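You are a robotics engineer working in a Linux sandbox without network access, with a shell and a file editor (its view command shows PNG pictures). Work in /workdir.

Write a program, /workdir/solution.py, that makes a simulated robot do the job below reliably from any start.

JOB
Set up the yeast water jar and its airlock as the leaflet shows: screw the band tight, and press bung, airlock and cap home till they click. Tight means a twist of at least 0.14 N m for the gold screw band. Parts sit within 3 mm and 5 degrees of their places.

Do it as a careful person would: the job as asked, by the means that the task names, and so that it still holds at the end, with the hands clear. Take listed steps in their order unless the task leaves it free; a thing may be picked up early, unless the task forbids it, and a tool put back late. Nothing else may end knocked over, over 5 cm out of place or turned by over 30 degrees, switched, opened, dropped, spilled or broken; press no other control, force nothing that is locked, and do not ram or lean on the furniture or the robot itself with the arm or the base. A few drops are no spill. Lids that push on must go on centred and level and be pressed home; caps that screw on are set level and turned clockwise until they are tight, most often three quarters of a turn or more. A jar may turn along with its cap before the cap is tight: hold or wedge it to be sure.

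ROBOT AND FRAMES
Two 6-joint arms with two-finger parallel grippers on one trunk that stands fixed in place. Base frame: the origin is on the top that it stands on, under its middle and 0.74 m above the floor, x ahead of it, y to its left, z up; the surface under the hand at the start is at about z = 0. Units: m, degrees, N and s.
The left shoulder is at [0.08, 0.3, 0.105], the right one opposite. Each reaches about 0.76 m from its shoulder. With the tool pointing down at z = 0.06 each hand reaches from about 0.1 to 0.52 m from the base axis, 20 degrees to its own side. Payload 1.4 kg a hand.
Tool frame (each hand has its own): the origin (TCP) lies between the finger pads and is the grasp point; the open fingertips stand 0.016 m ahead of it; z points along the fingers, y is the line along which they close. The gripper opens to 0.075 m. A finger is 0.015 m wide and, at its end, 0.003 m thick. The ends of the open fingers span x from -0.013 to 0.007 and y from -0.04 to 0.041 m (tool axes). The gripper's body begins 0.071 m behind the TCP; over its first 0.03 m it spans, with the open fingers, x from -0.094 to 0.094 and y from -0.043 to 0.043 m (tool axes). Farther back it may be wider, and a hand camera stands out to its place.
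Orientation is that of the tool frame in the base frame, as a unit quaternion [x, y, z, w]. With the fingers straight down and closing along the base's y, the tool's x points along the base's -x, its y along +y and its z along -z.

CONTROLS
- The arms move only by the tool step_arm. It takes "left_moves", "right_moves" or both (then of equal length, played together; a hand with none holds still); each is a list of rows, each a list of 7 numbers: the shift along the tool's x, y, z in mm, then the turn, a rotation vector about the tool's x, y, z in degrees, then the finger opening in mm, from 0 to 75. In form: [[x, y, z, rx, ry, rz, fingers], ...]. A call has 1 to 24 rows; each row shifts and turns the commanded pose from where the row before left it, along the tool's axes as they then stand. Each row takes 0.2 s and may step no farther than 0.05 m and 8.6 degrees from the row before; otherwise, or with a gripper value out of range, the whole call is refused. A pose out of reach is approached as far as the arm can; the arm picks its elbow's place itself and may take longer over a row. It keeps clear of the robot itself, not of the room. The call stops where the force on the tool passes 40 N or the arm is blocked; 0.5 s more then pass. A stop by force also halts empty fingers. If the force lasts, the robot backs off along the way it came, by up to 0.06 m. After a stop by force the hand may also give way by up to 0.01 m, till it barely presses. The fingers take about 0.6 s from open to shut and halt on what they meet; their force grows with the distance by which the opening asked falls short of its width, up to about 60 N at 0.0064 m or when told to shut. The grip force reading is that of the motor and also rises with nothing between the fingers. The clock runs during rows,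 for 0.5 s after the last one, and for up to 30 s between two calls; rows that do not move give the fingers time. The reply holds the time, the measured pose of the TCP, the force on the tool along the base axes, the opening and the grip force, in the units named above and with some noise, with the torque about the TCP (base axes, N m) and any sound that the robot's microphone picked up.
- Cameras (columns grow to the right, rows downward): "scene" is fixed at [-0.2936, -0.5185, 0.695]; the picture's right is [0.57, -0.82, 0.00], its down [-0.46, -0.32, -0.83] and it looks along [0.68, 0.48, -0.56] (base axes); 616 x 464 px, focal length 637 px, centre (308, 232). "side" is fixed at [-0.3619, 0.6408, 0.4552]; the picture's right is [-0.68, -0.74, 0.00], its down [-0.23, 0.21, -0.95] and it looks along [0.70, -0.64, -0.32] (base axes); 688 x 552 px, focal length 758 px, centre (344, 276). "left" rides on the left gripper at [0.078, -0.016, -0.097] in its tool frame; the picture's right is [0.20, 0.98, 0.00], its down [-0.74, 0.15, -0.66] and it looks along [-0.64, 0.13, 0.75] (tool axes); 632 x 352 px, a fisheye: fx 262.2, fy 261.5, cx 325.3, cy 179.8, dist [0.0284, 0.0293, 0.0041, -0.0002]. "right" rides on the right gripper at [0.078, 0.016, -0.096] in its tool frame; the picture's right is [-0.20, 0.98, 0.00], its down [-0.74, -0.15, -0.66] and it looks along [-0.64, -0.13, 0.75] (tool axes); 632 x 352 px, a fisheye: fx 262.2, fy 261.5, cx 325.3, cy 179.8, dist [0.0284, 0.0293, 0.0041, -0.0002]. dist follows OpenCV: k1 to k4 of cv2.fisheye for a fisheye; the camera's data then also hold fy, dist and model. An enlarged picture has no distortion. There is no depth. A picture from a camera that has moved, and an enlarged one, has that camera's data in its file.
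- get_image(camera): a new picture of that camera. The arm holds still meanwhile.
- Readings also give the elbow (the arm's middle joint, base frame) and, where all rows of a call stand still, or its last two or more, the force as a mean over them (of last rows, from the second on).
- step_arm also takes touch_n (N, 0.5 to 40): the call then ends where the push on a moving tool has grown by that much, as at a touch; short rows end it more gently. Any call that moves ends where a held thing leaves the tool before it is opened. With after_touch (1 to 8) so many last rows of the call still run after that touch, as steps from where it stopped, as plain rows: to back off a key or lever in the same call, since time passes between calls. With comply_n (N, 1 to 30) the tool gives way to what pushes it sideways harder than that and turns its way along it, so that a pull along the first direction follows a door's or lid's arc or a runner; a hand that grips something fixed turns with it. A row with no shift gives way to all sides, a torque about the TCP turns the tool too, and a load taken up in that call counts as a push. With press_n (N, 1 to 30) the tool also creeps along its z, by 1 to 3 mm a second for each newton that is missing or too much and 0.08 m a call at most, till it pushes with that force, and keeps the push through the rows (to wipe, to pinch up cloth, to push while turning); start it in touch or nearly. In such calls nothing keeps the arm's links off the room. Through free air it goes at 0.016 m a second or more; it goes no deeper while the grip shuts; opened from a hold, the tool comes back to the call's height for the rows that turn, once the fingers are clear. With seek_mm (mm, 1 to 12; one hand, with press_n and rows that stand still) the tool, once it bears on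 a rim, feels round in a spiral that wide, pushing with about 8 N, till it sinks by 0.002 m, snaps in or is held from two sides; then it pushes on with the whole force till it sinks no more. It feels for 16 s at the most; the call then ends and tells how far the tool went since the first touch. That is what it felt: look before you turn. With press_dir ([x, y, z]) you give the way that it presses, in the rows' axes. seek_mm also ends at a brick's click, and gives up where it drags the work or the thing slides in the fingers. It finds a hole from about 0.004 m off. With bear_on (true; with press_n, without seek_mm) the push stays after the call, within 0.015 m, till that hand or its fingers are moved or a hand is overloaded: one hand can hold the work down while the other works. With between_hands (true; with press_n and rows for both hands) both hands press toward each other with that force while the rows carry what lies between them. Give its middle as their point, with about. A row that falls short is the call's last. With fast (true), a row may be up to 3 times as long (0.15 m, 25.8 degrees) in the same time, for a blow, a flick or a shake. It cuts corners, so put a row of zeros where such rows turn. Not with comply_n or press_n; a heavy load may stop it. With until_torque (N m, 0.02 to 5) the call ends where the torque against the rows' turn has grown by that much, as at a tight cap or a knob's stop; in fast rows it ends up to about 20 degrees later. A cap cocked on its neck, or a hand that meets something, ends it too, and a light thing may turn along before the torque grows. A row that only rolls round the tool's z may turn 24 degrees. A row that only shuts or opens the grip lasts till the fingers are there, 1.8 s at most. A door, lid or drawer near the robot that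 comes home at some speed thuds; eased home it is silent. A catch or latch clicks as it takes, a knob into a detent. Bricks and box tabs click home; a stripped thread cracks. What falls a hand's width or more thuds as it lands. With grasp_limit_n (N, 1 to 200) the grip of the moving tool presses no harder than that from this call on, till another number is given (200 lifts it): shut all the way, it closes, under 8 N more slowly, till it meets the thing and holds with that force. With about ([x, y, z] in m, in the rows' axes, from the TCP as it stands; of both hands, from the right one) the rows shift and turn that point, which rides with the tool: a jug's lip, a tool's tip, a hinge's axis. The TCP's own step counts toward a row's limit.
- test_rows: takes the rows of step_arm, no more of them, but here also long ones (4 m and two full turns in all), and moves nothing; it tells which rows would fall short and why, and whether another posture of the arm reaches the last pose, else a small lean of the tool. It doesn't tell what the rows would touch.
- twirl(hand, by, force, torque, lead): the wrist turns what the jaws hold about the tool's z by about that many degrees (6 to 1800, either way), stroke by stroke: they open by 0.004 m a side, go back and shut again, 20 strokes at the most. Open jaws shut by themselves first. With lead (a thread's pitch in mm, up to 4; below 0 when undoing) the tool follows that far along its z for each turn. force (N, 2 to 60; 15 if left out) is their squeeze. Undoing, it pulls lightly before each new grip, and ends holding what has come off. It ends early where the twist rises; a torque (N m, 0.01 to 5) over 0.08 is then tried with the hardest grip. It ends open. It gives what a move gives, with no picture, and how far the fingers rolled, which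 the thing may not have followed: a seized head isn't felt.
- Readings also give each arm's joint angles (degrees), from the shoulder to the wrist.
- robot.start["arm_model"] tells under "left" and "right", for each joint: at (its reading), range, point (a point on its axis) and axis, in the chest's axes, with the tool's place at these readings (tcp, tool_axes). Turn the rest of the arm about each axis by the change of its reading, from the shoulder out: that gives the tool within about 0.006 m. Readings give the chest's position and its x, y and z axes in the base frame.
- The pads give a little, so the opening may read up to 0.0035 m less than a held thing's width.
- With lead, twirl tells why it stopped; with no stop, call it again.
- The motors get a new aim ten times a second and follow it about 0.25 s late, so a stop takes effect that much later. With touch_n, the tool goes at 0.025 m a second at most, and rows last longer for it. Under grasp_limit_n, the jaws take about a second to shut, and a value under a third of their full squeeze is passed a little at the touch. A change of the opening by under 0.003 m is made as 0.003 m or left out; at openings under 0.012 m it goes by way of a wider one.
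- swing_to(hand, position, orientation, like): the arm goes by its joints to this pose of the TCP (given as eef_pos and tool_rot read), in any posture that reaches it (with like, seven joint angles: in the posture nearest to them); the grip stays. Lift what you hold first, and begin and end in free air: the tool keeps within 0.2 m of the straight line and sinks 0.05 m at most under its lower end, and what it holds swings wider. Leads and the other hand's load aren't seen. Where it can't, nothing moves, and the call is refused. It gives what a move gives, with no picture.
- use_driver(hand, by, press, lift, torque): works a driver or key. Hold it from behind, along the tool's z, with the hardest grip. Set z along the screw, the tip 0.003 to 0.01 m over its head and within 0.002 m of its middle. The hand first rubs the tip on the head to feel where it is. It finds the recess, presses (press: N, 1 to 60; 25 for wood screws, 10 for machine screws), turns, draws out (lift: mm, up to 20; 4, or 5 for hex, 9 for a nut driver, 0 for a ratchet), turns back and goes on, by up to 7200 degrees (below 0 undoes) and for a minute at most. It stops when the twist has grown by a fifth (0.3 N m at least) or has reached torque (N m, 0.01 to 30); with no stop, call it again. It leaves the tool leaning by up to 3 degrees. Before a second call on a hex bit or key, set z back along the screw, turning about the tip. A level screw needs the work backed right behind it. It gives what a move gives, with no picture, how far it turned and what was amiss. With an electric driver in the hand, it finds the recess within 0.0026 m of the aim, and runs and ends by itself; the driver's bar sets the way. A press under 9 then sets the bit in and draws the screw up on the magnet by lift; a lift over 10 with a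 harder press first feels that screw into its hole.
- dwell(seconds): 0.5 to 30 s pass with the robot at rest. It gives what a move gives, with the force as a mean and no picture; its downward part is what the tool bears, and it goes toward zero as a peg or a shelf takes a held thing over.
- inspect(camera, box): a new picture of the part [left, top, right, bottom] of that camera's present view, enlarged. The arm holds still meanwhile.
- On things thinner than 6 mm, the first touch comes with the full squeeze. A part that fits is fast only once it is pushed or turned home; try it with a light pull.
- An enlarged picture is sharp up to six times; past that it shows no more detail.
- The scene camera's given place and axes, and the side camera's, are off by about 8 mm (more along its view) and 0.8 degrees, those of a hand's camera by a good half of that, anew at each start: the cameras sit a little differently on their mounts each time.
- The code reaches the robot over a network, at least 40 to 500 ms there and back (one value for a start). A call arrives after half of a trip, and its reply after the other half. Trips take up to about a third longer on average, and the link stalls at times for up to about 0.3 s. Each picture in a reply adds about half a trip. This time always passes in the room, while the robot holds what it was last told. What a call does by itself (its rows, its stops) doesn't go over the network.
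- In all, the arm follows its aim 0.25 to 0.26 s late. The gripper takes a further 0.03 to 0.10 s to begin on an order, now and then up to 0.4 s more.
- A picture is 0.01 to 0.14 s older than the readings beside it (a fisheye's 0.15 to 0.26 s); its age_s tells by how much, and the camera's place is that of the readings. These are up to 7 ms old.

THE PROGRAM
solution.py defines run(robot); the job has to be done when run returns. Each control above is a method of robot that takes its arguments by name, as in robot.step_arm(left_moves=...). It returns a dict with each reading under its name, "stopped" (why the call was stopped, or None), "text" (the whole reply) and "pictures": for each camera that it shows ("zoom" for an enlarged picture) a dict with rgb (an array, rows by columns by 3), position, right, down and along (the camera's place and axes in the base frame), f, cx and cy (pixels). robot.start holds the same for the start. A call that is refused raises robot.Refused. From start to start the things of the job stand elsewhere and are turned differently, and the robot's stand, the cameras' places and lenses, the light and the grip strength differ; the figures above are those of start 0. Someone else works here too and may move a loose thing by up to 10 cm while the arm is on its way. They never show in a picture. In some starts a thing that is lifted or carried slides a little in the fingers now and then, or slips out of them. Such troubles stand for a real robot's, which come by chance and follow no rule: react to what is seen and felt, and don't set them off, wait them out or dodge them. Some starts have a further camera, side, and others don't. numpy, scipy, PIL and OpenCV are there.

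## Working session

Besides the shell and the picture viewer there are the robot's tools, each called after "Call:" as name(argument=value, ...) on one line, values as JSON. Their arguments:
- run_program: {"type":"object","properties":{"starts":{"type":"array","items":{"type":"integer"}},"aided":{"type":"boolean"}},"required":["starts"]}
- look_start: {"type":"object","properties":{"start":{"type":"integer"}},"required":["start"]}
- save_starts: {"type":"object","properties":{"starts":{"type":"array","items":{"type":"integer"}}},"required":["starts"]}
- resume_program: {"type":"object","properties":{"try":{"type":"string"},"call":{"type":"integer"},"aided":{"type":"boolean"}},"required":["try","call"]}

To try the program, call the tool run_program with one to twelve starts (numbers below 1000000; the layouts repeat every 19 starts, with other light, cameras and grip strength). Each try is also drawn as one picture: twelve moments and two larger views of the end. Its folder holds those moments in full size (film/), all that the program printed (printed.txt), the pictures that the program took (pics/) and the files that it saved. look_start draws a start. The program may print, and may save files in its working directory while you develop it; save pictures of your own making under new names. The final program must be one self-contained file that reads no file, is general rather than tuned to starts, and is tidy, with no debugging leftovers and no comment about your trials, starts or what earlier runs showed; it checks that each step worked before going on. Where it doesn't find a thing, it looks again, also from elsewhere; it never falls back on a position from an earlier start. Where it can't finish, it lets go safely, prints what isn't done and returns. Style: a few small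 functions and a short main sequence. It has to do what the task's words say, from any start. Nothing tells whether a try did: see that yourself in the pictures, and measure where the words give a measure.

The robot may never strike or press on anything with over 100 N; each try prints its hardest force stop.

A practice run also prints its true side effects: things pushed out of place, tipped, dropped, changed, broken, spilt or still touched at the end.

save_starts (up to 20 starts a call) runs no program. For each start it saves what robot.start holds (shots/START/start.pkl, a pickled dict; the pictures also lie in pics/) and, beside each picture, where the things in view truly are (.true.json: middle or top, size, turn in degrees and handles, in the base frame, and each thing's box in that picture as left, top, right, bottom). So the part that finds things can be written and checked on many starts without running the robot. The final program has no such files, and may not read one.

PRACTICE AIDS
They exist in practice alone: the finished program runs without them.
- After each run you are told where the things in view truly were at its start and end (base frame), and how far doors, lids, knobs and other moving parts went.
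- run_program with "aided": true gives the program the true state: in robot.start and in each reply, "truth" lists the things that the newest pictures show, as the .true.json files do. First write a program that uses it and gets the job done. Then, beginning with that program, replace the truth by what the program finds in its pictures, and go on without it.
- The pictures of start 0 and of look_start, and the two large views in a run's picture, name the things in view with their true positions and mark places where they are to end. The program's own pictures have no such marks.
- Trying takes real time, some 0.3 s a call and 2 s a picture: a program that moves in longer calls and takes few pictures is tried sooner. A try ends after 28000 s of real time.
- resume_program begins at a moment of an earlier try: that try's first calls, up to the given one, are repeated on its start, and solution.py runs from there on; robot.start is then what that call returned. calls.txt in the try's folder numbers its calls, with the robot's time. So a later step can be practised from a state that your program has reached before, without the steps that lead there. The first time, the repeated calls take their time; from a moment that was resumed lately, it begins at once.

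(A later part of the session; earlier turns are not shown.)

```bash
sed -n 420,830p /workdir/solution.py
```

```text
                t = (local[:, 2] - a[1]) / (b[1] - a[1])
                inside ^= (t >= 0) & (t < 1) & (self.radial(local, a[2] + t * (b[2] - a[2])) < a[0] + t * (b[0] - a[0]) - 1e-4)
        near[near] = inside
        return near

    def outline(self, eye, step):
        """Points on the thing's edges and contours as seen from the eye, and their directions (own frame)."""
        points, directions, eye = [], [], eye / self.squash
        along = lambda length: (np.arange(int(length / step + 0.3)) + 0.5)[:, None] / max(int(length / step + 0.3), 1)
        for i, ((r, z, c), (r2, z2, c2)) in enumerate(zip(self.profile, np.roll(self.profile, -1, 0))):
            for quarter in range(4) if r + c > 0 else ():
                R = turn(2, quarter * np.pi / 2)
                corner, other = (np.r_[(R @ v)[:2] * self.stretch, 0] for v in ([1, 1, 0], [1, -1, 0]))
                if i not in self.faint:
                    angle = (quarter + along(r * np.pi / 2)[:, 0]) * np.pi / 2
                    ring, side = turn(2, angle), along(c * norm(corner - other))
                    points += [c * corner + r * ring[:, :, 0] + z * UP, c * (other + side * (corner - other)) + r * R[:, 0] + z * UP]
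                    directions += [ring[:, :, 1], 0 * side + R[:, 1]]
                if z != z2 and r2 + c2 > 0:
                    sight = eye - c * corner
                    graze = (r + (r2 - r) * (eye[2] - z) / (z2 - z)) / norm(sight[:2])
                    for out in turn(2, heading(sight) + np.array([-1, 1]) * np.arccos(np.clip(graze, -1, 1)))[:, :, 0]:
                        if abs(graze) < 1 and (out * corner >= 0).all() or r == r2 == 0:
                            a, b, t = c * corner + r * out + z * UP, c2 * corner + r2 * out + z2 * UP, along(abs(z2 - z))
                            points.append(a + t * (b - a))
                            directions.append(0 * t + unit(b - a))
        return np.vstack(points) * self.squash, np.vstack(directions) * self.squash


def unhidden(eye, points, things=(), hands=()):
    """Which points the eye sees past these things and grippers (pose, gap)."""
    reach = np.r_[np.arange(0.6, 20, 0.8), np.arange(20, 140, 3)][:, None] * MM
    rays = points[:, None] + unit(eye - points)[:, None] * reach
    seen = np.ones(len(points), bool)
    for thing in things:
        if not thing.clear:
            seen &= ~thing.contains(rays).any(1)
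    for T, gap in hands:
        rays = points[:, None] + (eye - points)[:, None] * np.r_[np.linspace(0, 0.1, 12), np.linspace(0.12, 0.9, 50)][:, None]
        seen &= hand_distance(apply(inv(T), rays), gap).min(1) > 1 * MM
    return seen


def visible_outline(view, thing, others=(), hands=(), spacing=7):
    eye = view.pose[:3, 3]
    points, directions = thing.outline(apply(inv(thing.pose), eye), spacing * norm(eye - thing.centre()) / view.f[0])
    keep = view.covers(view.project(apply(thing.pose, points)))
    own = (view.pose @ inv(view.arm.eye()), view.gap)
    keep[keep] = unhidden(eye, apply(thing.pose, points[keep]), {thing, *others}, [own, *hands])
    return points[keep], directions[keep]


def in_picture(view, T, points, directions):
    """The pixels of outline points, and the outline's normals there."""
    pixels = view.project(apply(T, points))
    along = unit(view.project(apply(T, points + 1e-4 * directions)) - pixels)
    return pixels, along[..., ::-1] * [-1, 1]


def contrast(a, b):
    """The step between two colours, with a change of hue counting for more than one of shade."""
    step = (a - b) / ((a + b) / 2 + 0.16)
    shade = step.mean(-1)
    return np.sqrt(shade ** 2 + 4 * ((step - shade[..., None]) ** 2).sum(-1))


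def nearest_edges(view, pixels, normals, reach):
    """How far along each normal the picture has an edge, and how clear that is."""
    s = np.arange(-reach - 1, reach + 1.01, 0.5)
    lines = pixels[:, None] + s[:, None] * normals[:, None]
    colours = sum(view.sample(view.smooth, lines + side * normals[:, None, ::-1] * [1, -1]) for side in (-2, 0, 2)) / 3
    strength = contrast(colours[:, 2:], colours[:, :-2])
    before, at, after, s = strength[:, :-2], strength[:, 1:-1], strength[:, 2:], s[2:-2]
    peak = np.where((at >= before) & (at > after) & (at > 0.006), at, 0)
    best = np.arange(len(pixels)), (peak / (peak + 0.03) * np.exp(-1.4 * (s / reach) ** 2)).argmax(1)
    offset = s[best[1]] + 0.25 * (before - after)[best] / np.minimum((before - 2 * at + after)[best], -1e-9)
    return np.where(peak[best] > 0, offset, 0), (peak[best] / (peak[best] + 0.02)) ** 2


def sensitivity(view, T, world, normals):
    """How the outline's pixels move along their normals with a twist of the frame T."""
    pixels = view.project(world)
    pull = np.stack([((view.project(world + 1e-6 * axis) - pixels) * normals).sum(1) for axis in np.eye(3)], 1) / 1e-6
    return np.c_[pull @ T[:3, :3], np.cross(world - T[:3, 3], pull) @ T[:3, :3]]


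def fit(views, things, free, others=(), hands=(), reaches=(10, 7, 5, 3, 2, 2)):
    """Lays the things' outlines on the pictures' edges by moving the things and views in free (item: spread).
    Returns the share of each thing's outline that lies on an edge."""
    items, first = list(free), [item.pose for item in free]
    prior = np.concatenate(list(free.values())) ** -2.0
    for count, reach in enumerate(reaches):
        if count % 3 == 0:
            outlines = [(view, thing, *visible_outline(view, thing, [*things, *others], hands)) for view in views for thing in things]
            outlines = [outline for outline in outlines if len(outline[2])]
            if not outlines:
                return np.zeros(len(things))
        rows = []
        for view, thing, points, directions in outlines:
            pixels, normals = in_picture(view, thing.pose, points, directions)
            J = [sensitivity(view, item.pose, apply(thing.pose, points), normals) * (1 if item is thing else -1)
                 if item in (thing, view) else np.zeros((len(points), 6)) for item in items]
            rows.append((np.hstack(J), *nearest_edges(view, pixels, normals, reach), np.full(len(points), things.index(thing))))
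        J, offset, clarity, owner = map(np.concatenate, zip(*rows))
        moved = np.concatenate([untwist(inv(T) @ item.pose) for T, item in zip(first, items)])
        step = np.zeros(len(prior))
        for scale in reach / np.array([1, 2, 4, 4, 5]):
            weight = clarity / (1 + ((J @ step - offset) / scale) ** 2) ** 2 / scale ** 2
            step = np.linalg.solve(J.T @ (J * weight[:, None]) + np.diag(prior), J.T @ (weight * offset) - prior * moved)
        for item, x in zip(items, step.reshape(-1, 6)):
            item.pose = item.pose @ twist(x)
    hit = (np.abs(J @ step - offset) < 0.8) & (clarity > 0.1)
    return np.array([hit[owner == k].sum() / max((owner == k).sum(), 10) for k in range(len(things))])


def edge_votes(view, thing, shifts, blur, others, hands):
    """How many points of the thing's outline meet an edge at each shift, and how many were tried."""
    points, directions = visible_outline(view, thing, others, hands, spacing=4 * blur)
    pick = random.permutation(len(points))[:160]
    if not len(pick):
        return np.zeros(len(shifts)), 0
    if blur not in view.blurred:
        view.blurred[blur] = cv2.GaussianBlur(view.smooth, (0, 0), blur)
    pixels, normals = in_picture(view, shifted(thing.pose, shifts), points[pick], directions[pick])
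    across, along = (contrast(*(view.sample(view.blurred[blur], pixels + side * blur * n) for side in (-1, 1))) ** 2
                     for n in (normals, normals[..., ::-1] * [1, -1]))
    return (np.maximum((across - along) / (across + along + 0.03 ** 2), 0) ** 2 * view.covers(pixels)).sum(1), len(pick)


def search(views, thing, poses, shifts, blur, others=(), hands=()):
    """Each pose at the shift where the thing's outline meets the most edges, best first."""
    found = []
    for thing.pose in poses:
        votes, count = map(sum, zip(*[edge_votes(view, thing, shifts, blur, others, hands) for view in views]))
        found.append((votes.max() / max(count, 20), shifted(thing.pose, shifts[votes.argmax()])))
    return [T for _, T in sorted(found, key=lambda entry: -entry[0])]


def locate(views, thing, poses, shifts, blur, freedom, others=(), hands=(), tries=4):
    """Fits the thing from the likeliest poses and keeps the best fit. Returns the share of its outline on edges."""
    fits = []
    for thing.pose in search(views, thing, poses, shifts, blur, others, hands)[:tries]:
        reaches = np.r_[np.geomspace(4 * blur, 3, 7), 2, 2]
        fits.append((fit(views, [thing], {thing: freedom}, others, hands, reaches)[0], thing.pose))
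    share, thing.pose = max(fits, key=lambda entry: entry[0])
    return share


def sideways(view, point, reach, step):
    """Shifts of a point across the line of sight."""
    ahead = unit(point - view.pose[:3, 3])
    across = unit(np.cross(ahead, UP))
    return grid(*[np.arange(-reach, reach + 1e-6, step)] * 2) @ [across, np.cross(ahead, across)]


# ---------------------------------------------------------------- the things

def make_things():
    """Shapes stand on z = 0, as in the finished jar. Colours are log(red/green), log(blue/green) against the board."""
    things = [
        Thing('board', [(0, 0), (1, 0, 169), (1, 12, 169), (0, 12)], faint=[1], long=419 / 169),
        Thing('rest', [(0, 0), (2, 0, 33), (2, 22, 33), (5.5, 22), (5.5, 2), (0, 2)], faint=[1]),
        Thing('stand', [(0, 0), (12.5, 0, 52.5), (12.5, 40, 52.5), (0, 40, 29.73), (0, 12.5, 29.73), (0, 12.5)], 0.48, faint=[1]),
        Thing('jar', [(0, 2.5), (4.1, 2.5, 21.1), (4.1, 88.4, 21.1), (0, 88.4), (0, 0), (7, 0, 20.3), (8.5, 1.5, 20.3), (8.5, 96.4, 20.3),
                      (23.4, 106), (23.4, 126), (19.5, 126), (19.5, 106), (0, 106)], 0.27, clear=True, faint=[5], weight=3.5),
        Thing('strainer', [(0, 0), (18, 0), (18.8, 0.8), (18.8, 23.4), (22.5, 23.4), (23.25, 24.2), (23.25, 28.2), (22.45, 29),
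                           (17.3, 29), (16.5, 28.2), (16.5, 2), (0, 2)], leans=[79]),
        Thing('disc', [(9, 0), (15, 0), (15.8, 0.8), (15.8, 6.2), (23, 6.2), (23, 8.7), (13.5, 8.7), (13.5, 19.2), (12.7, 20),
                       (9.8, 20), (9, 19.2)], leans=[37, 132]),
        Thing('band', [(24, 0), (27.5, 0), (28.4, 0.9), (28.5, 20), (28.1, 20.5), (18.3, 20.5), (18, 20.1), (18, 18), (24, 18)]),
        Thing('bung', [(5, 0), (8, 0), (8.8, 0.8), (8.8, 12), (13.2, 12), (14, 12.8), (14, 22.2), (13.2, 23),
                       (6.2, 23), (5, 22)], leans=[67, 90]),
        Thing('airlock', [(0, 0), (4.1, 0), (4.9, 0.8), (4.9, 19), (19, 19), (19, 22.6), (19, 75), (17, 75), (17, 22.6), (5, 22.6),
                          (5, 58.1), (4.1, 59), (0, 59)], 0.27, clear=True, faint=[8], leans=[90, 45]),
        Thing('float', [(10.5, 0), (11.2, 0), (12, 0.8), (12, 30.3), (12, 30.9), (12, 33.6), (10.6, 35), (0, 35), (0, 33), (10.5, 33)]),
        Thing('cap', [(19.5, 0), (22, 0), (22.55, 0.6), (22.55, 11), (21.5, 12), (0, 12), (0, 10), (19.5, 10)])]
    return {thing.name: thing for thing in things}


COLOURS = {'stand': (-0.3, 0.3, -0.09), 'rest': (0.19, -0.23, -0.06), 'band': (0.23, -0.45, -0.18), 'jar': (0.3, -0.18, -0.2),
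           'strainer': (-0.4, -0.24, -0.1), 'cap': (-0.58, 0.71, -0.15), 'float': (0.13, -0.9, -0.11), 'bung': (0.69, -0.03, -0.22),
           'disc': (-0.07, 0.14, 0.01), 'airlock': (-0.1, 0.13, -0.05)}


# ---------------------------------------------------------------- keeping clear

def hand_spheres(gap):
    """The gripper as (x, y, z, radius) in the tool frame."""
    finger = [(x, side * (gap / 2 / MM + y), z, 0)
              for z, back, thick in [(16, -4, 3), (8, -11, 4), (0, -17, 6), (-12, -27, 10), (-25, -38, 14), (-40, -55, 19), (-55, -94, 25)]
              for x in np.linspace(back, 7, int((7 - back) / 12) + 2) for y in (0, thick) for side in (-1, 1)]
    palm = [(x, y, -73, 15) for x in np.linspace(-82, -5, 5) for y in np.linspace(-1, 1, 5) * (12 + gap / 2 / MM)]
    return np.array(finger + palm + [(-44, 0, z, 32) for z in (-105, -135, -165)] + [(35, 0, -102, 20), (75, 0, -100, 30)]) * MM


LINK_SPHERES = [(0, 0, -70, 65), (0, 0, 0, 60), (1, 0, 70, 45), (1, 0, 135, 45), (1, 0, 200, 45), (2, 0, 0, 55),
                (2, -55, 40, 50), (2, -60, 110, 45), (2, -60, 180, 45), (3, 0, 0, 50), (3, -60, 74, 40)]


def arm_spheres(arm, q, gap, ignore=()):
    """Middles and radii of spheres that fill the links, the gripper and what it holds."""
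    frames, hand = arm.frames(q), hand_spheres(gap)
    if arm.held and arm.held not in ignore:
        rings = grid(np.arange(8) * np.pi / 4, np.linspace(0, arm.held.height, 4))
        out = turn(2, rings[:, 0])[:, :, 0]
        load = out * arm.held.rounding + np.round(out) * arm.held.core + rings[:, 1:] * UP
        hand = np.vstack([hand, np.c_[apply(arm.grip, load), np.zeros(len(load))]])
    links = [apply(frames[i], np.array([[x, 0, z]]) * MM) for i, x, z, _ in LINK_SPHERES]
    return np.concatenate([*links, apply(frames[6], hand[:, :3])], -2), np.r_[np.array(LINK_SPHERES)[:, 3] * MM, hand[:, 3]]


class Cell:
    """The two arms and what is known about the things."""

    def __init__(self, robot):
        self.arms = [Arm(robot, 'left'), Arm(robot, 'right')]
        self.things, self.troubles = make_things(), (Trouble, ValueError, robot.Refused)
        self.searching, self.stack, self.views = True, [self.stand], []

    def __getattr__(self, name):
        return self.things[name]

    def other(self, arm):
        return self.arms[arm is self.arms[0]]

    def standing(self, *but):
        held = [arm.held for arm in self.arms]
        return [thing for thing in self.things.values() if thing.pose is not None and thing not in (*held, *but)]

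    def hiding(self, thing):
        return self.standing(self.board, *(self.stack if thing is self.stand else [thing]))

    def loose(self):
        return [self.things[name] for name in COLOURS if self.things[name] not in [*self.stack, *[arm.held for arm in self.arms]]]

    def hands(self):
        return [(arm.tool(), arm.gap) for arm in self.arms]

    def clearance(self, arm, q, gap=None, ignore=(), other_q=None):
        """The least distance between the arm at q (one or many) and everything else."""
        points, radii = arm_spheres(arm, q, arm.gap if gap is None else gap, ignore)
        root, points, root_radii, radii = points[..., :5, :], points[..., 7:, :], radii[:5], radii[7:]
        x, y, z = np.moveaxis(points, -1, 0)
        gaps = [z - 0.14 * self.searching, np.hypot(x + 0.03, y) - 0.08] + [thing.distance(points) for thing in self.standing(*ignore)]
        if self.board.pose is None:
            gaps.append(0.89 * (0.5 * z + 0.49 - x))
        else:
            far, side, _ = np.moveaxis(apply(inv(self.board.pose), points) - [0.175, 0, 0], -1, 0)
            gaps += [0.89 * (0.5 * z - far), np.maximum(0.44 - np.abs(side), z - 0.14)]      # leaflet, things beside the board
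        other, other_radii = arm_spheres(self.other(arm), self.other(arm).q if other_q is None else other_q, 75 * MM)
        coarse = (other_radii > 0) | (np.arange(len(other)) % 5 == 0)
        squares = (points ** 2).sum(-1)[..., None] - 2 * points @ other[coarse].T + (other[coarse] ** 2).sum(-1)
        gaps.append((np.sqrt(np.abs(squares)) - other_radii[coarse]).min(-1) - 20 * MM)
        own = (norm(points[..., 4:, None, :] - root[..., None, :, :], axis=-1) - root_radii).min(-1) - radii[4:] - 5 * MM
        return np.minimum((np.min(gaps, 0) - radii).min(-1), own.min(-1))

    def passable(self, arm, a, b, margin):
        """Whether the joints can go straight from a to b; close to an end, its own clearance will do."""
        travel = 0.45 * np.abs(b - a)[:4].sum() + 0.15 * np.abs(b - a)[4:].sum()
        t = np.linspace(0, 1, int(travel / 0.02) + 3)
        path = a + t[:, None] * (b - a)
        if arm.held is self.jar:
            tilts = tilt_of(arm.tool(path) @ arm.grip)
            if tilts.max() > tilts[0] + 12 * DEG:
                return False
        gaps = self.clearance(arm, path)
        return (gaps > np.minimum(margin, np.minimum(gaps[0] + 0.1 * travel * t, gaps[-1] + 0.1 * travel * (1 - t)) - 1e-3)).all()

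    def waypoints(self, arm, goal, count):
        """Postures high up and about the way to the goal, nearest first."""
        T = arm.tool(arm.q + random.uniform(-0.1, 1.1, (count, 1)) * (goal - arm.q))
        out = (T[:, :3, 3] - arm.base[:3, 3]) * [1, 1, 0]
        p = T[:, :3, 3] + UP * random.uniform(0, 0.2, (count, 1)) + out * random.uniform(-0.4, 0.1, (count, 1))
        tilt = np.arccos(-T[:, 2, 2]) + random.uniform(-10, 30, count) * DEG
        R = aimed(heading(T[:, :3, 1]) - np.pi / 2, tilt)
        if arm.held is self.jar:
            R = turn(2, heading(T[:, :3, 1]) - heading(arm.tool()[:3, 1])) @ arm.tool()[:3, :3]
        q = arm.joints(pose(R, p))
        if arm.held is not self.jar:
            folded = random.uniform([0, -35, 70, 30, -30, -30], [0, 15, 110, 85, 30, 30], (count // 4, 6)) * DEG
            q[::4] = folded + [1, 0, 0, 0, 0.3, 0.7] * (arm.q + random.uniform(-0.2, 1.2, (count // 4, 1)) * (goal - arm.q))
        q = q[room(q) > 2 * DEG]
        q = q[self.clearance(arm, q) > 25 * MM]
        return q[np.argsort(effort(q - arm.q) + effort(q - goal))]

    def route(self, arm, goal):
        for margin in (20 * MM, 10 * MM, 3 * MM):
            if self.passable(arm, arm.q, goal, margin):
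                return [goal]
            first, last = [], []
            vias = self.waypoints(arm, goal, 600)
            for via in [*vias[:30], *random.permutation(vias[30:])[:50]]:
                ends = self.passable(arm, arm.q, via, margin), self.passable(arm, via, goal, margin)
                if all(ends):
                    return [via, goal]
                first, last = first + [via] * int(ends[0]), last + [via] * int(ends[1])
            for a in first[:8]:
                for b in last[:8]:
                    if self.passable(arm, a, b, margin):
                        return [a, b, goal]
        raise Blocked(f'the {arm.side} arm has no free way')

    def travel(self, arm, goal):
        for q in self.route(arm, goal):
            arm.go(q, 0.5 if arm.held is self.jar else 0.8)

    def travel_to_any(self, arm, goals):
        """Goes to one of these postures, the earlier the better."""
        for goal in [*goals[:4], *random.permutation(goals[4:])[:8]]:
            with suppress(Blocked):
                return self.travel(arm, goal)
        raise Blocked(f'the {arm.side} camera cannot get a view')

    def park(self, arm):
        if effort(arm.q - parked(arm)) > 0.2:
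            self.travel(arm, parked(arm))

    def viewpoints(self, arm, point, distances, elevations, count=20000):
        """Postures whose camera has the point ahead of the fingers, and the camera's places."""
        pick = lambda low, high: random.uniform(low, high, count)
        R = aimed(heading(point - arm.base[:3, 3]) + pick(-80, 80) * DEG, pick(-15, 70) * DEG) @ turn(2, pick(-40, 40) * DEG)
        sight = unit(np.c_[pick(-0.45, 0.45), pick(-0.45, -0.2), np.ones(count)]) * pick(*distances)[:, None]
        T = pose(R, point - (R @ apply(arm.eye(), sight)[..., None])[..., 0])
        q, eyes = arm.joints(T), (T @ arm.eye())[:, :3, 3]
        elevation = np.arcsin(unit(eyes - point)[:, 2]) / DEG
        keep = (room(q) > 4 * DEG) & (elevation > elevations[0]) & (elevation < elevations[1])
        q, eyes = q[keep][:400], eyes[keep][:400]
        keep = self.clearance(arm, q) > 25 * MM if len(q) else []
        return q[keep], eyes[keep]


def effort(change):
    return norm(change * [2, 2, 2, 1, 1, 0.5], axis=-1)


def parked(arm):
    return posture(arm, 0.25, 0.25, 45, 45, 25)


def posture(arm, reach, height, bearing, head, tilt):
    """Joints for a TCP at this reach and height; bearing and heading (degrees) count toward the arm's own side."""
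    p = arm.base[:3, 3] * [1, 1, 0] + turn(2, arm.sign * bearing * DEG) @ [reach, 0, height]
    return arm.joints(pose(aimed(arm.sign * head * DEG, tilt * DEG), p))


# ---------------------------------------------------------------- finding things

def log_colours(rgb):
    """Two hues and a shade."""
    logs = np.log(rgb + 0.03)
    return np.concatenate([logs[..., [0, 2]] - logs[..., 1:2], 0.25 * logs.mean(-1, keepdims=True)], -1)


def seen_colours(view, points, things=()):
    """The colours at these points, and which of them the picture shows."""
    pixels, eye = view.project(points), view.pose[:3, 3]
    rgb = view.sample(view.smooth, pixels)
    seen = view.covers(pixels) & (rgb.max(-1) > 0.08)
    rays = eye + unit(points[seen] - eye)[:, None] * np.arange(0.06, 0.17, 0.004)[:, None]
    seen[seen] = hand_distance(apply(view.arm.eye() @ inv(view.pose), rays), view.gap).min(1) > 3 * MM
    for thing in things:
        rays = points[seen, None] + unit(eye - points[seen])[:, None] * np.arange(-0.02, 0.16, 0.008)[:, None]
        seen[seen] = thing.distance(rays).min(1) > 0
    return log_colours(rgb), seen


def wood_colour(views):
    middle = grid(np.arange(0.24, 0.46, 0.01), np.arange(-0.2, 0.35, 0.01), [BOARD_TOP])
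    return np.median(np.vstack([colours[seen] for colours, seen in (seen_colours(view, middle) for view in views)]), 0)


def colour_patches(cell, thing, xs, ys, height):
    """How much each place of the grid looks like the middle of a patch of the thing's colour and size."""
    points, colour = grid(xs, ys, [BOARD_TOP + height]), np.array(COLOURS[thing.name])
    votes, weights = np.zeros(len(points)), np.full(len(points), 2.0)
    for view in cell.views:
        colours, seen = seen_colours(view, points, cell.hiding(thing))
        weight = seen / norm(points - view.pose[:3, 3], axis=1) ** 2
        votes += weight * np.exp(-(norm(colours - view.arm.wood - colour, axis=1) / (0.05 + 0.25 * norm(colour))) ** 2)
        weights += weight
    size = min(thing.radius, 0.05) / (xs[1] - xs[0])
    near, wide = (cv2.GaussianBlur((votes / weights).reshape(len(xs), -1), (0, 0), size * k).ravel() for k in (0.6, 1.8))
    return near - wide


def colour_spots(cell, thing):
    """The likeliest places of the thing by its colour, best first."""
    xs, ys = np.arange(0.07, 0.6, 4 * MM), np.arange(-0.55, 0.65, 4 * MM)
    heights = (0.02, 0.06) if thing is cell.jar else (min(0.7 * thing.height, 1.3 * thing.radius),)
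    score = np.min([colour_patches(cell, thing, xs, ys, height) for height in heights], 0)
    points, spots = grid(xs, ys, [0]), []
    if cell.board.pose is not None:
        score *= np.interp(cell.board.distance(points + UP * BOARD_TOP / 2), [0, 0.02], [1, 0.7])
        score *= np.interp(apply(inv(cell.board.pose), points)[:, 0], [0.14, 0.16, 0.19, 0.2], [1, 0.4, 0.4, 0])    # the leaflet
    enough = max(0.01, 0.4 * score.max())
    while len(spots) < 4 and score.max() > enough:
        spots.append(points[score.argmax()])
        score[norm(points - spots[-1], axis=1) < 2 * min(thing.radius, 0.05) + 0.01] = 0
    return spots


def overview(cell, arm):
    """Pictures of the whole board from one arm; each time after the first from other places."""
    views, vary = [], (arm.wood is not None) * np.array([0.03, 0.02, 12, 15, 6])
    for place in [(0.15, 0.18, -10, 25, 30), (0.18, 0.19, 10, -40, 25), (0.15, 0.18, -45, -35, 25), (0.3, 0.18, -65, -40, 35)]:
        choices = np.array([posture(arm, *place + vary * random.uniform([0, 0, -1, -1, 0], 1)) for _ in range(20)])
        with suppress(Blocked):
            cell.travel_to_any(arm, choices[(room(choices) > 0) & (cell.clearance(arm, choices) > 5 * MM)])
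            views.append(arm.look())
    if arm.wood is None:
        arm.wood = wood_colour(views)
```

```bash
sed -n 830,1260p /workdir/solution.py
```

```text
        arm.wood = wood_colour(views)
    return views


def look_around(cell):
    cell.views = []
    for arm in cell.arms:
        cell.park(cell.other(arm))
        cell.views += overview(cell, arm)


def find_board(cell):
    poses = pose(p=grid([0.29, 0.35, 0.41], np.arange(-0.12, 0.25, 0.06), [0]))
    shifts = grid(*[np.arange(-32, 33, 4)] * 2, [0]) * MM
    locate(cell.views, cell.board, poses, shifts, 2, spread([20, 20, 1], [0.2, 0.2, 3]), cell.standing(), tries=2)
    cell.board.pose = pose(turn(2, heading(cell.board.pose[:3, 0])), cell.board.pose[:3, 3] * [1, 1, 0])


def resting(cell, thing, spot, tilt, yaws):
    """The thing's poses with its middle over the spot, on whatever is flat there."""
    low = np.min(np.cos(tilt) * (thing.profile[:, 1] - thing.middle[2]) - np.sin(tilt) * thing.profile[:, 0])
    flats = [flat for flat in (cell.board, cell.stand) if flat is not thing and flat.radial(apply(inv(flat.pose), spot), flat.core) < 0]
    floor = sum(flat.height for flat in flats)
    return pose(turn(2, np.array(yaws) * DEG) @ turn(1, tilt), spot + (floor - low) * UP) @ pose(p=-thing.middle)


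def resting_poses(cell, thing, spot):
    """The ways in which the thing may stand, lie or lean: their poses, how freely they vary and how likely they are."""
    if thing.core:
        return [(resting(cell, thing, spot, 0, range(0, 90, 6)), spread([6, 6, 2], [1, 1, 6]), 1)]
    lying = [(resting(cell, thing, spot, tilt, range(0, 360, 12)), spread(3, 8), 0.95) for tilt in thing.leans]
    return [(resting(cell, thing, spot, 0, [0]), spread([6, 6, 2], 2), 1), *lying,
            (resting(cell, thing, spot, np.pi, [0]), spread([6, 6, 2], 2), 0.8)]


def aim_camera(cell, arm, point, size, elevations, earlier=()):
    """Brings the arm's camera to where nothing hides the point, away from the earlier views."""
    q, eyes = cell.viewpoints(arm, point, (0.22, 0.4), elevations)
    rays = point + unit(eyes - point)[:, None] * np.arange(0.02, 0.25, 0.01)[:, None]
    cost = sum(thing.distance(rays).min(1) < size / 4 for thing in cell.standing(cell.board)) + 4 * norm(eyes - point, axis=1)
    cost += sum((unit(eyes - point) @ unit(view.pose[:3, 3] - point)) ** 6 for view in earlier)
    cell.travel_to_any(arm, q[np.argsort(cost + random.uniform(0, 0.1, len(q)) + 0.1 * effort(q - arm.q))])


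def close_view(cell, point, size, earlier=()):
    """An enlarged picture of the point, from the nearest arm that can see it or else from the one that has looked less."""
    for arm in sorted(cell.arms, key=lambda arm: norm(arm.base[:3, 3] - point) + 0.2 * sum(view.arm is arm for view in earlier)):
        with suppress(Blocked):
            cell.park(cell.other(arm))
            aim_camera(cell, arm, point, size, (35, 75), earlier)
            return arm.look(point, size)
    raise Blocked('no camera can get a close view')


def field(thing):
    return np.hypot(thing.height, 2 * thing.radius) + 45 * MM


def hue_odds(view, thing):
    """Less than one if the picture lacks the thing's hue where it is taken to be."""
    points = apply(thing.pose, thing.middle + random.uniform(-1, 1, (3000, 3)) * [thing.radius, thing.radius, thing.height / 2])
    (colours, seen), hue = seen_colours(view, points[thing.contains(points)]), COLOURS[thing.name][:2]
    misfits = norm((colours[seen] - view.arm.wood)[:, :2] - hue, axis=1) / (0.05 + 0.25 * norm(hue))
    return np.interp(np.percentile([*misfits, 9], 30), [1.2, 2.2], [1, 0.6])


def veil_odds(view, thing):
    """Less than one unless the picture is a little bluer just inside the rim of the thing's body than just outside."""
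    rings = grid(np.arange(0, 360, 10) * DEG, thing.profile[thing.profile[:, 0] == thing.radius, 1])
    pixels = view.project(apply(thing.pose, turn(2, rings[:, 0])[:, :, 0] * thing.radius + rings[:, 1:] * UP))
    hull = cv2.convexHull(pixels.astype(np.float32))[:, 0]
    rim = np.vstack([np.linspace(a, b, int(norm(b - a) / 3) + 1) for a, b in zip(hull, np.roll(hull, 1, 0))])
    soft, out = cv2.GaussianBlur(view.smooth, (0, 0), 3), unit(rim - pixels.mean(0))
    inside, outside = (np.log(view.sample(soft, rim + side * out) + 0.03) @ [-1, 0, 1] for side in (-8, 8))
    return np.interp(np.mean(np.abs(inside - outside - 0.16) < 0.14), [0.35, 0.65], [0.5, 1])


def colour_odds(cell, view, thing):
    return veil_odds(view, thing) if thing is cell.airlock else hue_odds(view, thing)


def examine(cell, thing, spot):
    """Takes a close look at the spot. Returns how well the thing's outline fits there, and its pose."""
    view = close_view(cell, spot + UP * (BOARD_TOP + min(thing.height / 2, 2 * thing.radius)), field(thing) + 15 * MM)
    reach = 12 * MM + max(thing.height / 6, thing.core / 2)
    shifts, fits = grid(*[np.arange(-reach, reach, reach / 14)] * 2, [0]), []
    for poses, freedom, odds in resting_poses(cell, thing, spot):
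        share = locate([view], thing, poses, shifts, 5, freedom, cell.hiding(thing), tries=min(len(poses), 5))
        fits.append((odds * colour_odds(cell, view, thing) * share, thing.pose))
    thing.pose = None
    return max(fits, key=lambda entry: entry[0])


def amber_map(view):
    """How much the picture, at a quarter of its size, looks like the yeast water."""
    colours = log_colours(cv2.resize(view.smooth, None, fx=0.25, fy=0.25, interpolation=cv2.INTER_AREA)) - view.arm.wood
    return np.exp(-(((colours - [0.22, -0.2, -0.22]) / [0.28, 0.33, 0.11]) ** 2).sum(-1))


def patch_contrast(image, corners):
    """How much brighter the image is within the corners' hull than around it."""
    mask = np.zeros(image.shape, np.uint8)
    for label, size in [(1, 1.3), (2, 1.0)]:
        hull = cv2.convexHull((16 * (corners.mean(0) + size * (corners - corners.mean(0))) - 8).astype(np.int32))
        cv2.fillConvexPoly(mask, hull, label, shift=4)
    means = np.bincount(mask.ravel(), image.ravel(), 3) / (np.bincount(mask.ravel(), minlength=3) + 10)
    return means[2] - means[1]


def find_liquid(views, point):
    """The pose near the point at which the jar's contents best cover the amber in the pictures, and how well they do."""
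    ambers, block = [amber_map(view) for view in views], grid([-24, 24], [-24, 24], [-43, 43]) * MM
    places = point * [1, 1, 0] + random.uniform([-0.1, -0.1, 0.03], [0.1, 0.1, 0.11], (2000, 3))
    poses = pose(Rotation.from_quat(random.normal(size=(2000, 4))).as_matrix(), places)
    for size in np.geomspace(20, 1.5, 12):
        scores = np.mean([[patch_contrast(amber, corners / 4) for corners in view.project(apply(poses, block))]
                          for view, amber in zip(views, ambers)], 0)
        best = poses[np.argsort(-scores)[:30]]
        poses = np.array([*best, *[T @ twist(random.normal(size=6) * spread(size / 1.5, size)) for T in best for _ in range(10)]])
    return best[0], scores.max()


def examine_jar(cell, jar, spot):
    """Like examine, but from several sides, for a jar that may have fallen in any way."""
    views, point, fits = [], spot + 60 * MM * UP, []
    try:
        for size in (0.32, 0.32, 0.24, 0.24, 0.24):
            jar.pose = pose(p=point * [1, 1, 0] + 50 * MM * UP)         # keeps the arms clear of it
            views.append(close_view(cell, point, size, views))
            if len(views) > 1:
                liquid, score = find_liquid(views[-4:], point)
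                point = liquid[:3, 3]
                if score < 0.2:
                    return 0, None
        for end in (0, np.pi):
            poses = liquid @ pose(turn(0, end) @ turn(2, np.arange(0, 90, 15) * DEG)) @ pose(p=-45.5 * MM * UP)
            share = locate(views[2:], jar, poses, grid(*[np.arange(-6, 7, 2)] * 3) * MM, 2, spread(5, 6), cell.hiding(jar))
            fits.append((share * np.interp(tilt_of(jar.pose) / DEG, [95, 105, 180], [1, 0.9, 0.6]) * min(score / 0.35, 1), jar.pose))
        return max(fits, key=lambda entry: entry[0])
    finally:
        jar.pose = None


def likely_spots(cell, thing, was):
    """Where the thing was, then the spots of its colour, then those that are seen from elsewhere."""
    if was is not None:
        yield apply(was, thing.middle) * [1, 1, 0]
    for attempt in range(3):
        if attempt or was is not None:
            look_around(cell)
        yield from colour_spots(cell, thing)


def find(cell, thing, doubt=0):
    """Examines the likely spots until the thing's outline fits well, the more so the more doubt there is; else keeps the best fit."""
    was, thing.pose, cell.searching, fits = thing.pose, None, True, [(0, None)]
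    look = examine_jar if thing is cell.jar and (was is not None or doubt) else examine
    for spot in likely_spots(cell, thing, was):
        with suppress(Blocked):
            fits.append(look(cell, thing, spot))
        if fits[-1][0] > (1.45 + 0.1 * doubt) * thing.least:
            break
    share, T = max(fits, key=lambda entry: entry[0])
    if share < 1.15 * thing.least:
        raise Trouble(f'the {thing.name} cannot be found')
    ideal = resting(cell, thing, apply(T, thing.middle) * [1, 1, 0], tilt_of(T), [0])[0]
    sunk = (apply(ideal, thing.middle) - apply(T, thing.middle))[2]
    thing.pose, cell.searching = shifted(T, UP * np.clip(sunk, 0, 6 * MM)), False


def find_stack(cell):
    """Finds the stand again; if it has been moved, so has all that is on it."""
    was = cell.stand.pose
    try:
        find(cell, cell.stand)
        moved = untwist(squared(inv(was) @ cell.stand.pose)) * [1, 1, 0, 0, 0, 1]
    finally:
        cell.stand.pose = was
    if (np.abs(moved) > spread(4, 3)).any():
        for thing in cell.stack:
            thing.pose = was @ twist(moved) @ inv(was) @ thing.pose


def sight_stand(view, stand, rough):
    """Where this view has the stand, in the camera's frame; rough says that its place is known only roughly."""
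    known = stand.pose
    poses = [shifted(known @ pose(turn(2, yaw * DEG)), depth * MM * view.pose[:3, 2])
             for yaw in (np.arange(-45, 45, 6) if rough else (-3, 0, 3)) for depth in (-24, -12, 0, 12, 24)]
    shifts = sideways(view, stand.centre(), *((0.04, 0.004) if rough else (0.024, 0.002)))
    share = locate([view], stand, poses, shifts, 4, spread(20, 5), tries=5)
    found, stand.pose = stand.pose, known
    return inv(view.pose) @ found if share > 0.66 else None


def adjust_arms(cell, sights):
    """Finds the arms' errors and the stand's place that explain the sights best. Returns the worst misfit."""
    stand = cell.stand.pose

    def misfits(x):
        placed, out = stand @ twist(np.array([*x[48:50], 0, 0, 0, x[50]])), []
        for arm, errors in zip(cell.arms, x[:48].reshape(2, -1) * ERROR_SPREAD):
            if any(view.arm is arm for view, _ in sights):
                q, slack, seen = map(np.array, zip(*[(view.q, view.slack, T) for view, T in sights if view.arm is arm]))
                off = inv(placed) @ arm.frames(q, errors, slack)[6] @ arm.eye(errors) @ seen
                out.append(untwist(squared(off) @ pose(p=0.04 * UP)) - np.r_[0.04 * UP, 0, 0, 0])
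        return np.r_[(np.vstack(out) / spread(0.4, 0.12)).ravel(), x[:48]]

    solved = least_squares(misfits, np.r_[np.concatenate([arm.errors / ERROR_SPREAD for arm in cell.arms]), 0, 0, 0])
    for arm, errors in zip(cell.arms, solved.x[:48].reshape(2, -1) * ERROR_SPREAD):
        arm.errors = errors
    cell.stand.pose = stand @ twist(np.array([*solved.x[48:50], 0, 0, 0, solved.x[50]]))
    return np.abs(solved.fun[:-48]).max()


def squared(T):
    """The pose turned about its own z by the quarter turns that bring it nearest to no turn."""
    angle = heading(T[..., :3, 0])
    return T @ pose(turn(2, wrap(angle, np.pi / 2) - angle))


def calibrate(cell, arm, sights, count=7):
    """Views the stand from postures that differ as much as they can."""
    tried, known = [], 0
    while known < count:
        if len(tried) > known + 2 + min(known, 3):
            raise Trouble('the stand is not where it seemed to be')
        q, _ = cell.viewpoints(arm, cell.stand.centre(), (0.22, 0.35), (30, 80))
        novelty = np.min([norm((q - old) * [2, 2, 2, 1, 1.5, 0.7], axis=1) for old in tried], 0) if len(tried) > 1 else 0
        cell.travel_to_any(arm, q[np.argsort(0.15 * effort(q - arm.q) - novelty + random.uniform(0, 0.02, len(q)))])
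        tried.append(arm.q)
        view = arm.look(cell.stand.centre(), 0.28 if known < 2 else 0.21)
        seen = sight_stand(view, cell.stand, not known)
        if seen is not None:
            if adjust_arms(cell, [*sights, (view, seen)]) < 6:
                sights.append((view, seen))
                known += 1
            else:
                adjust_arms(cell, sights)


def rise(cell):
    for arm in cell.arms:
        T = arm.tool()
        arm.go(arm.joints(pose(T[:3, :3] @ turn(1, -12 * DEG), [*T[:2, 3], 0.19])), 0.6)
        cell.park(arm)


def find_stand(cell):
    """Calibrates both arms on the stand, and takes their pictures of the board."""
    for attempt in range(4):
        with suppress(Trouble):
            cell.stand.pose, cell.views, sights = None, [], []
            for arm in cell.arms:
                cell.park(cell.other(arm))
                cell.views += overview(cell, arm)
                spots = colour_spots(cell, cell.stand) if not sights else None
                if spots:
                    cell.stand.pose = pose(p=spots[attempt // 2 % len(spots)] + BOARD_TOP * UP)
                if cell.stand.pose is None:
                    raise Trouble('no stand in sight')
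                calibrate(cell, arm, sights)
            for view in cell.views:
                view.pose = view.arm.frames(view.q, slack=view.slack)[6] @ view.arm.eye()
            return
    raise Trouble('the stand cannot be found')


def survey(cell):
    find_stand(cell)
    find_board(cell)
    for thing in cell.loose():
        with suppress(Trouble):
            find(cell, thing)


# ---------------------------------------------------------------- picking up

APPROACHES = [(8, 0, 1), (4, 0, 2), (3, 2, 3.5), (3, -2, 3.5)]      # room beside the part, offset from it (mm), risk


class Step:
    """How a part is held and put on its base. Heights (mm) are those of its foot on the base: where it enters,
    where it is let go and where it sits. The pad point (x, z) grips its axis at one of the grip heights."""

    def __init__(self, part, base, heights, grip_heights, width, pad, tilts, squeeze, push=0, screwed=False):
        self.part, self.base, self.squeeze, self.push, self.screwed = part, base, squeeze, push, screwed
        self.entry, self.release, self.seat = np.array(heights) * MM
        self.grip_heights, self.width = np.array(grip_heights) * MM, width * MM
        self.pad, self.tilts = np.array([pad[0], 0, pad[1]]) * MM, np.array(tilts) * DEG
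        self.back = pose(p=-UP * (45 * MM + part.height - self.grip_heights[0]))
        self.spins = np.arange(0, 360, 90 if part.core else 6) * DEG
        self.fast, self.clicked, self.share, self.troubles = not (push or screwed), False, 0, 0

    def grip(self, tilt, height):
        R = aimed(0, tilt)
        return inv(pose(R, height * UP - R @ self.pad))

    def over_base(self, height, spin=0.0):
        return self.base.pose @ pose(turn(2, spin), height * UP)

    def misplacement(self):
        """How far the part is from its seat: sideways, in height and in tilt."""
        T = inv(self.base.pose) @ self.part.pose
        return norm(T[:2, 3]), T[2, 3] - self.seat, tilt_of(T)

    def near_base(self):
        return self.part.pose is not None and self.misplacement()[0] < 50 * MM

    def entered(self):
        if not self.near_base():
            return False
        aside, high, tilt = self.misplacement()
        return aside < 6 * MM and -6 * MM < high < self.entry - self.seat - 2.5 * MM and tilt < 12 * DEG

    def in_place(self):
        return self.fast and self.entered() and (self.clicked or (np.abs(self.misplacement()) < [2.8 * MM, 2.8 * MM, 4.5 * DEG]).all())

    def done(self):
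        """Whether the part is in its place, or else sunk in its base beyond the fingers' reach."""
        return self.in_place() or self.entered() and self.seat + self.misplacement()[1] + self.part.height < self.entry

    def seated(self):
        """The part's pose on its seat: level, and centred if it has snapped in."""
        T = inv(self.base.pose) @ self.part.pose
        return self.over_base(self.seat) @ pose(turn(2, heading(T[:3, 0])), T[:3, 3] * [1, 1, 0] * (not self.push))

    def from_any_side(self):
        """The step for taking the part where it lies awkwardly."""
        step = copy(self)
        step.pad, step.tilts = np.array([0, 0, 12]) * MM, np.arange(-130, 131, 10) * DEG
        if self.part.name == 'float':
            step.grip_heights = np.array([31, 18, 8]) * MM
        return step

    def by_neck(self):
        """The step for holding the jar when it has fallen over or slid down."""
        step = copy(self)
        step.grip_heights, step.width, step.squeeze, step.back = [117 * MM], 46.8 * MM, 60, pose(p=-UP * 55 * MM)
        step.pad, step.tilts, step.spins = np.array([0, 0, 7]) * MM, np.arange(-50, 111, 10) * DEG, np.arange(0, 360, 6) * DEG
        return step

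    def from_above(self):
        """The step for taking the part again where it has entered, to push harder."""
        step = copy(self)
        if self.tilts.min() < 0:
            step.grip_heights, step.pad = self.part.height - np.array([8, 22]) * MM, np.array([3, 0, 15]) * MM
            step.tilts, step.back = np.arange(5, 41, 5) * DEG, pose(p=-UP * 50 * MM)
        return step


def make_steps(cell):
    low, steep = np.arange(5, 41, 5), np.r_[-90:-29:5, 30:91:5]
    return [Step(cell.jar, cell.stand, (40, 12.5, 12.5), [80], 57.6, (0, 5), np.arange(25, 81, 5), 40),
            Step(cell.strainer, cell.jar, (126, 109.5, 102.6), [21], 46.5, (3, 15), low, 15),
            Step(cell.disc, cell.strainer, (29, 22.8, 22.8), [15], 27, (3, 15), low, 25),
            Step(cell.band, cell.disc, (8.7, -2.5, -8.6), [8], 57, (3, 15), low, 25, screwed=True),
            Step(cell.bung, cell.disc, (20, 8, 8), [16.5], 28, (3, 15), low, 8, push=22),
            Step(cell.airlock, cell.bung, (23, 4, 4), [52, 65, 38], 38, (0, 8), steep, 15, push=24),
            Step(cell.float, cell.airlock, (75, 53, 26), [31], 24, (3, 11), np.r_[low[:5], steep], 15),
            Step(cell.cap, cell.airlock, (75, 65, 65), [6.5], 45, (3, 15), [*low, 44], 15, push=22)]


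def strain(q):
    """How awkward a posture is; infinite out of reach."""
    swing, _, elbow, _, yaw, roll = np.moveaxis(q / DEG, -1, 0)
    cost = (8 * DEG / room(q)) ** 2 + (swing / 80) ** 8 + (35 / elbow) ** 4 + (yaw / 45) ** 2 + (roll / 110) ** 2
    return np.where(room(q) > 1.5 * DEG, cost, np.inf)


def hold_costs(cell, arm, step, tools, gap, push=0):
    """What speaks against each of these tool poses for taking or leaving the part; less is asked once it is held,
    or when there has been trouble with it."""
    headroom, leeway = (20 * MM, 3 * MM) if arm.held else (35 * MM, min(step.troubles, 4) * 0.6 * MM)
    q = arm.joints(np.stack([tools, tools @ step.back, shifted(tools, headroom * UP)]))
    pushing = q[0] + arm.yielding(q[0], -push * UP, (0, 0, 0))
    cost = strain(np.concatenate([q, [pushing]])).mean(0) + (arm.overreach(q[0], pushing) / 0.12) ** 2
    able = np.isfinite(cost)
    for ignore, wanted in [((step.part,), 1 * MM), ((step.part, cell.board), 6 * MM)] if able.any() else ():
        free = cell.clearance(arm, q[:2, able], gap, ignore, parked(cell.other(arm))).min(0) + leeway
        cost[able] += np.where(free > 0.3 * MM, wanted / free, np.inf)
    return cost


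def plan_grasp(cell, step, start, goals, push):
    """The arm, opening, grip and spin that suit best for taking the part from the start to one of the goals.
    The more has gone wrong, the more is left to chance, so as to try other ways."""
    best = (np.inf, None)
    for rank, height in enumerate(step.grip_heights):
        for arm in cell.arms if best[0] > 9 + rank else ():
            for tilt in step.tilts:
                grip = step.grip(tilt, height)
                there = hold_costs(cell, arm, step, goals @ inv(grip), step.width + 8 * MM, push)
                cost = there.min() + ((abs(tilt) - 25 * DEG) / (50 * DEG)) ** 2 + rank / 2
                cost += step.screwed * 20 / (1 + np.isfinite(there).sum()) + random.uniform(0, 2 * step.troubles)
                for margin, aside, risk in APPROACHES:
                    if cost + risk < best[0]:
                        opening, off_centre = step.width + 2 * margin * MM, shifted(grip, [0, aside * MM, 0])
                        here = hold_costs(cell, arm, step, start @ pose(turn(2, step.spins)) @ inv(off_centre), opening)
                        here += random.uniform(0, step.troubles, len(here))
                        if cost + risk + here.min() < best[0]:
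                            best = (cost + risk + here.min(), (arm, opening, off_centre, step.spins[here.argmin()]))
    return best


def plan_fitting(cell, step, start):
    return plan_grasp(cell, step, start, step.over_base(step.release, step.spins), step.push)


def holds(arm, step):
    return -8 * MM < arm.gap - step.width < 1.5 * MM


def sight_part(cell, arm, step):
    """Corrects the part's pose by a close look from the hand that is to take it."""
    part, expected, middle = step.part, step.part.pose, step.part.centre()
    view, on_board = arm.look(middle, field(part)), not step.entered()
    poses = shifted(expected, np.arange(-6, 7, 3)[:, None] * MM * unit(middle - view.pose[:3, 3]))
    fits = [(locate([view], part, poses, sideways(view, middle, reach, 0.8 * MM), 3, spread(5, 3), cell.standing()), part.pose)
            for reach in (2.4 * MM, 12 * MM)]
    share, part.pose = max(fits, key=lambda entry: entry[0])
    if share * (colour_odds(cell, view, part) if on_board else 1) < 1.15 * part.least:
        part.pose = expected
        raise Trouble(f'the {part.name} is not where it was')


def take(cell, step, arm, opening, grip, spin):
    """Closes the fingers on the part."""
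    part = step.part
    grasp = lambda: part.pose @ pose(turn(2, spin)) @ inv(grip)
    cell.park(cell.other(arm))
    arm.jaws(75 * MM)
```

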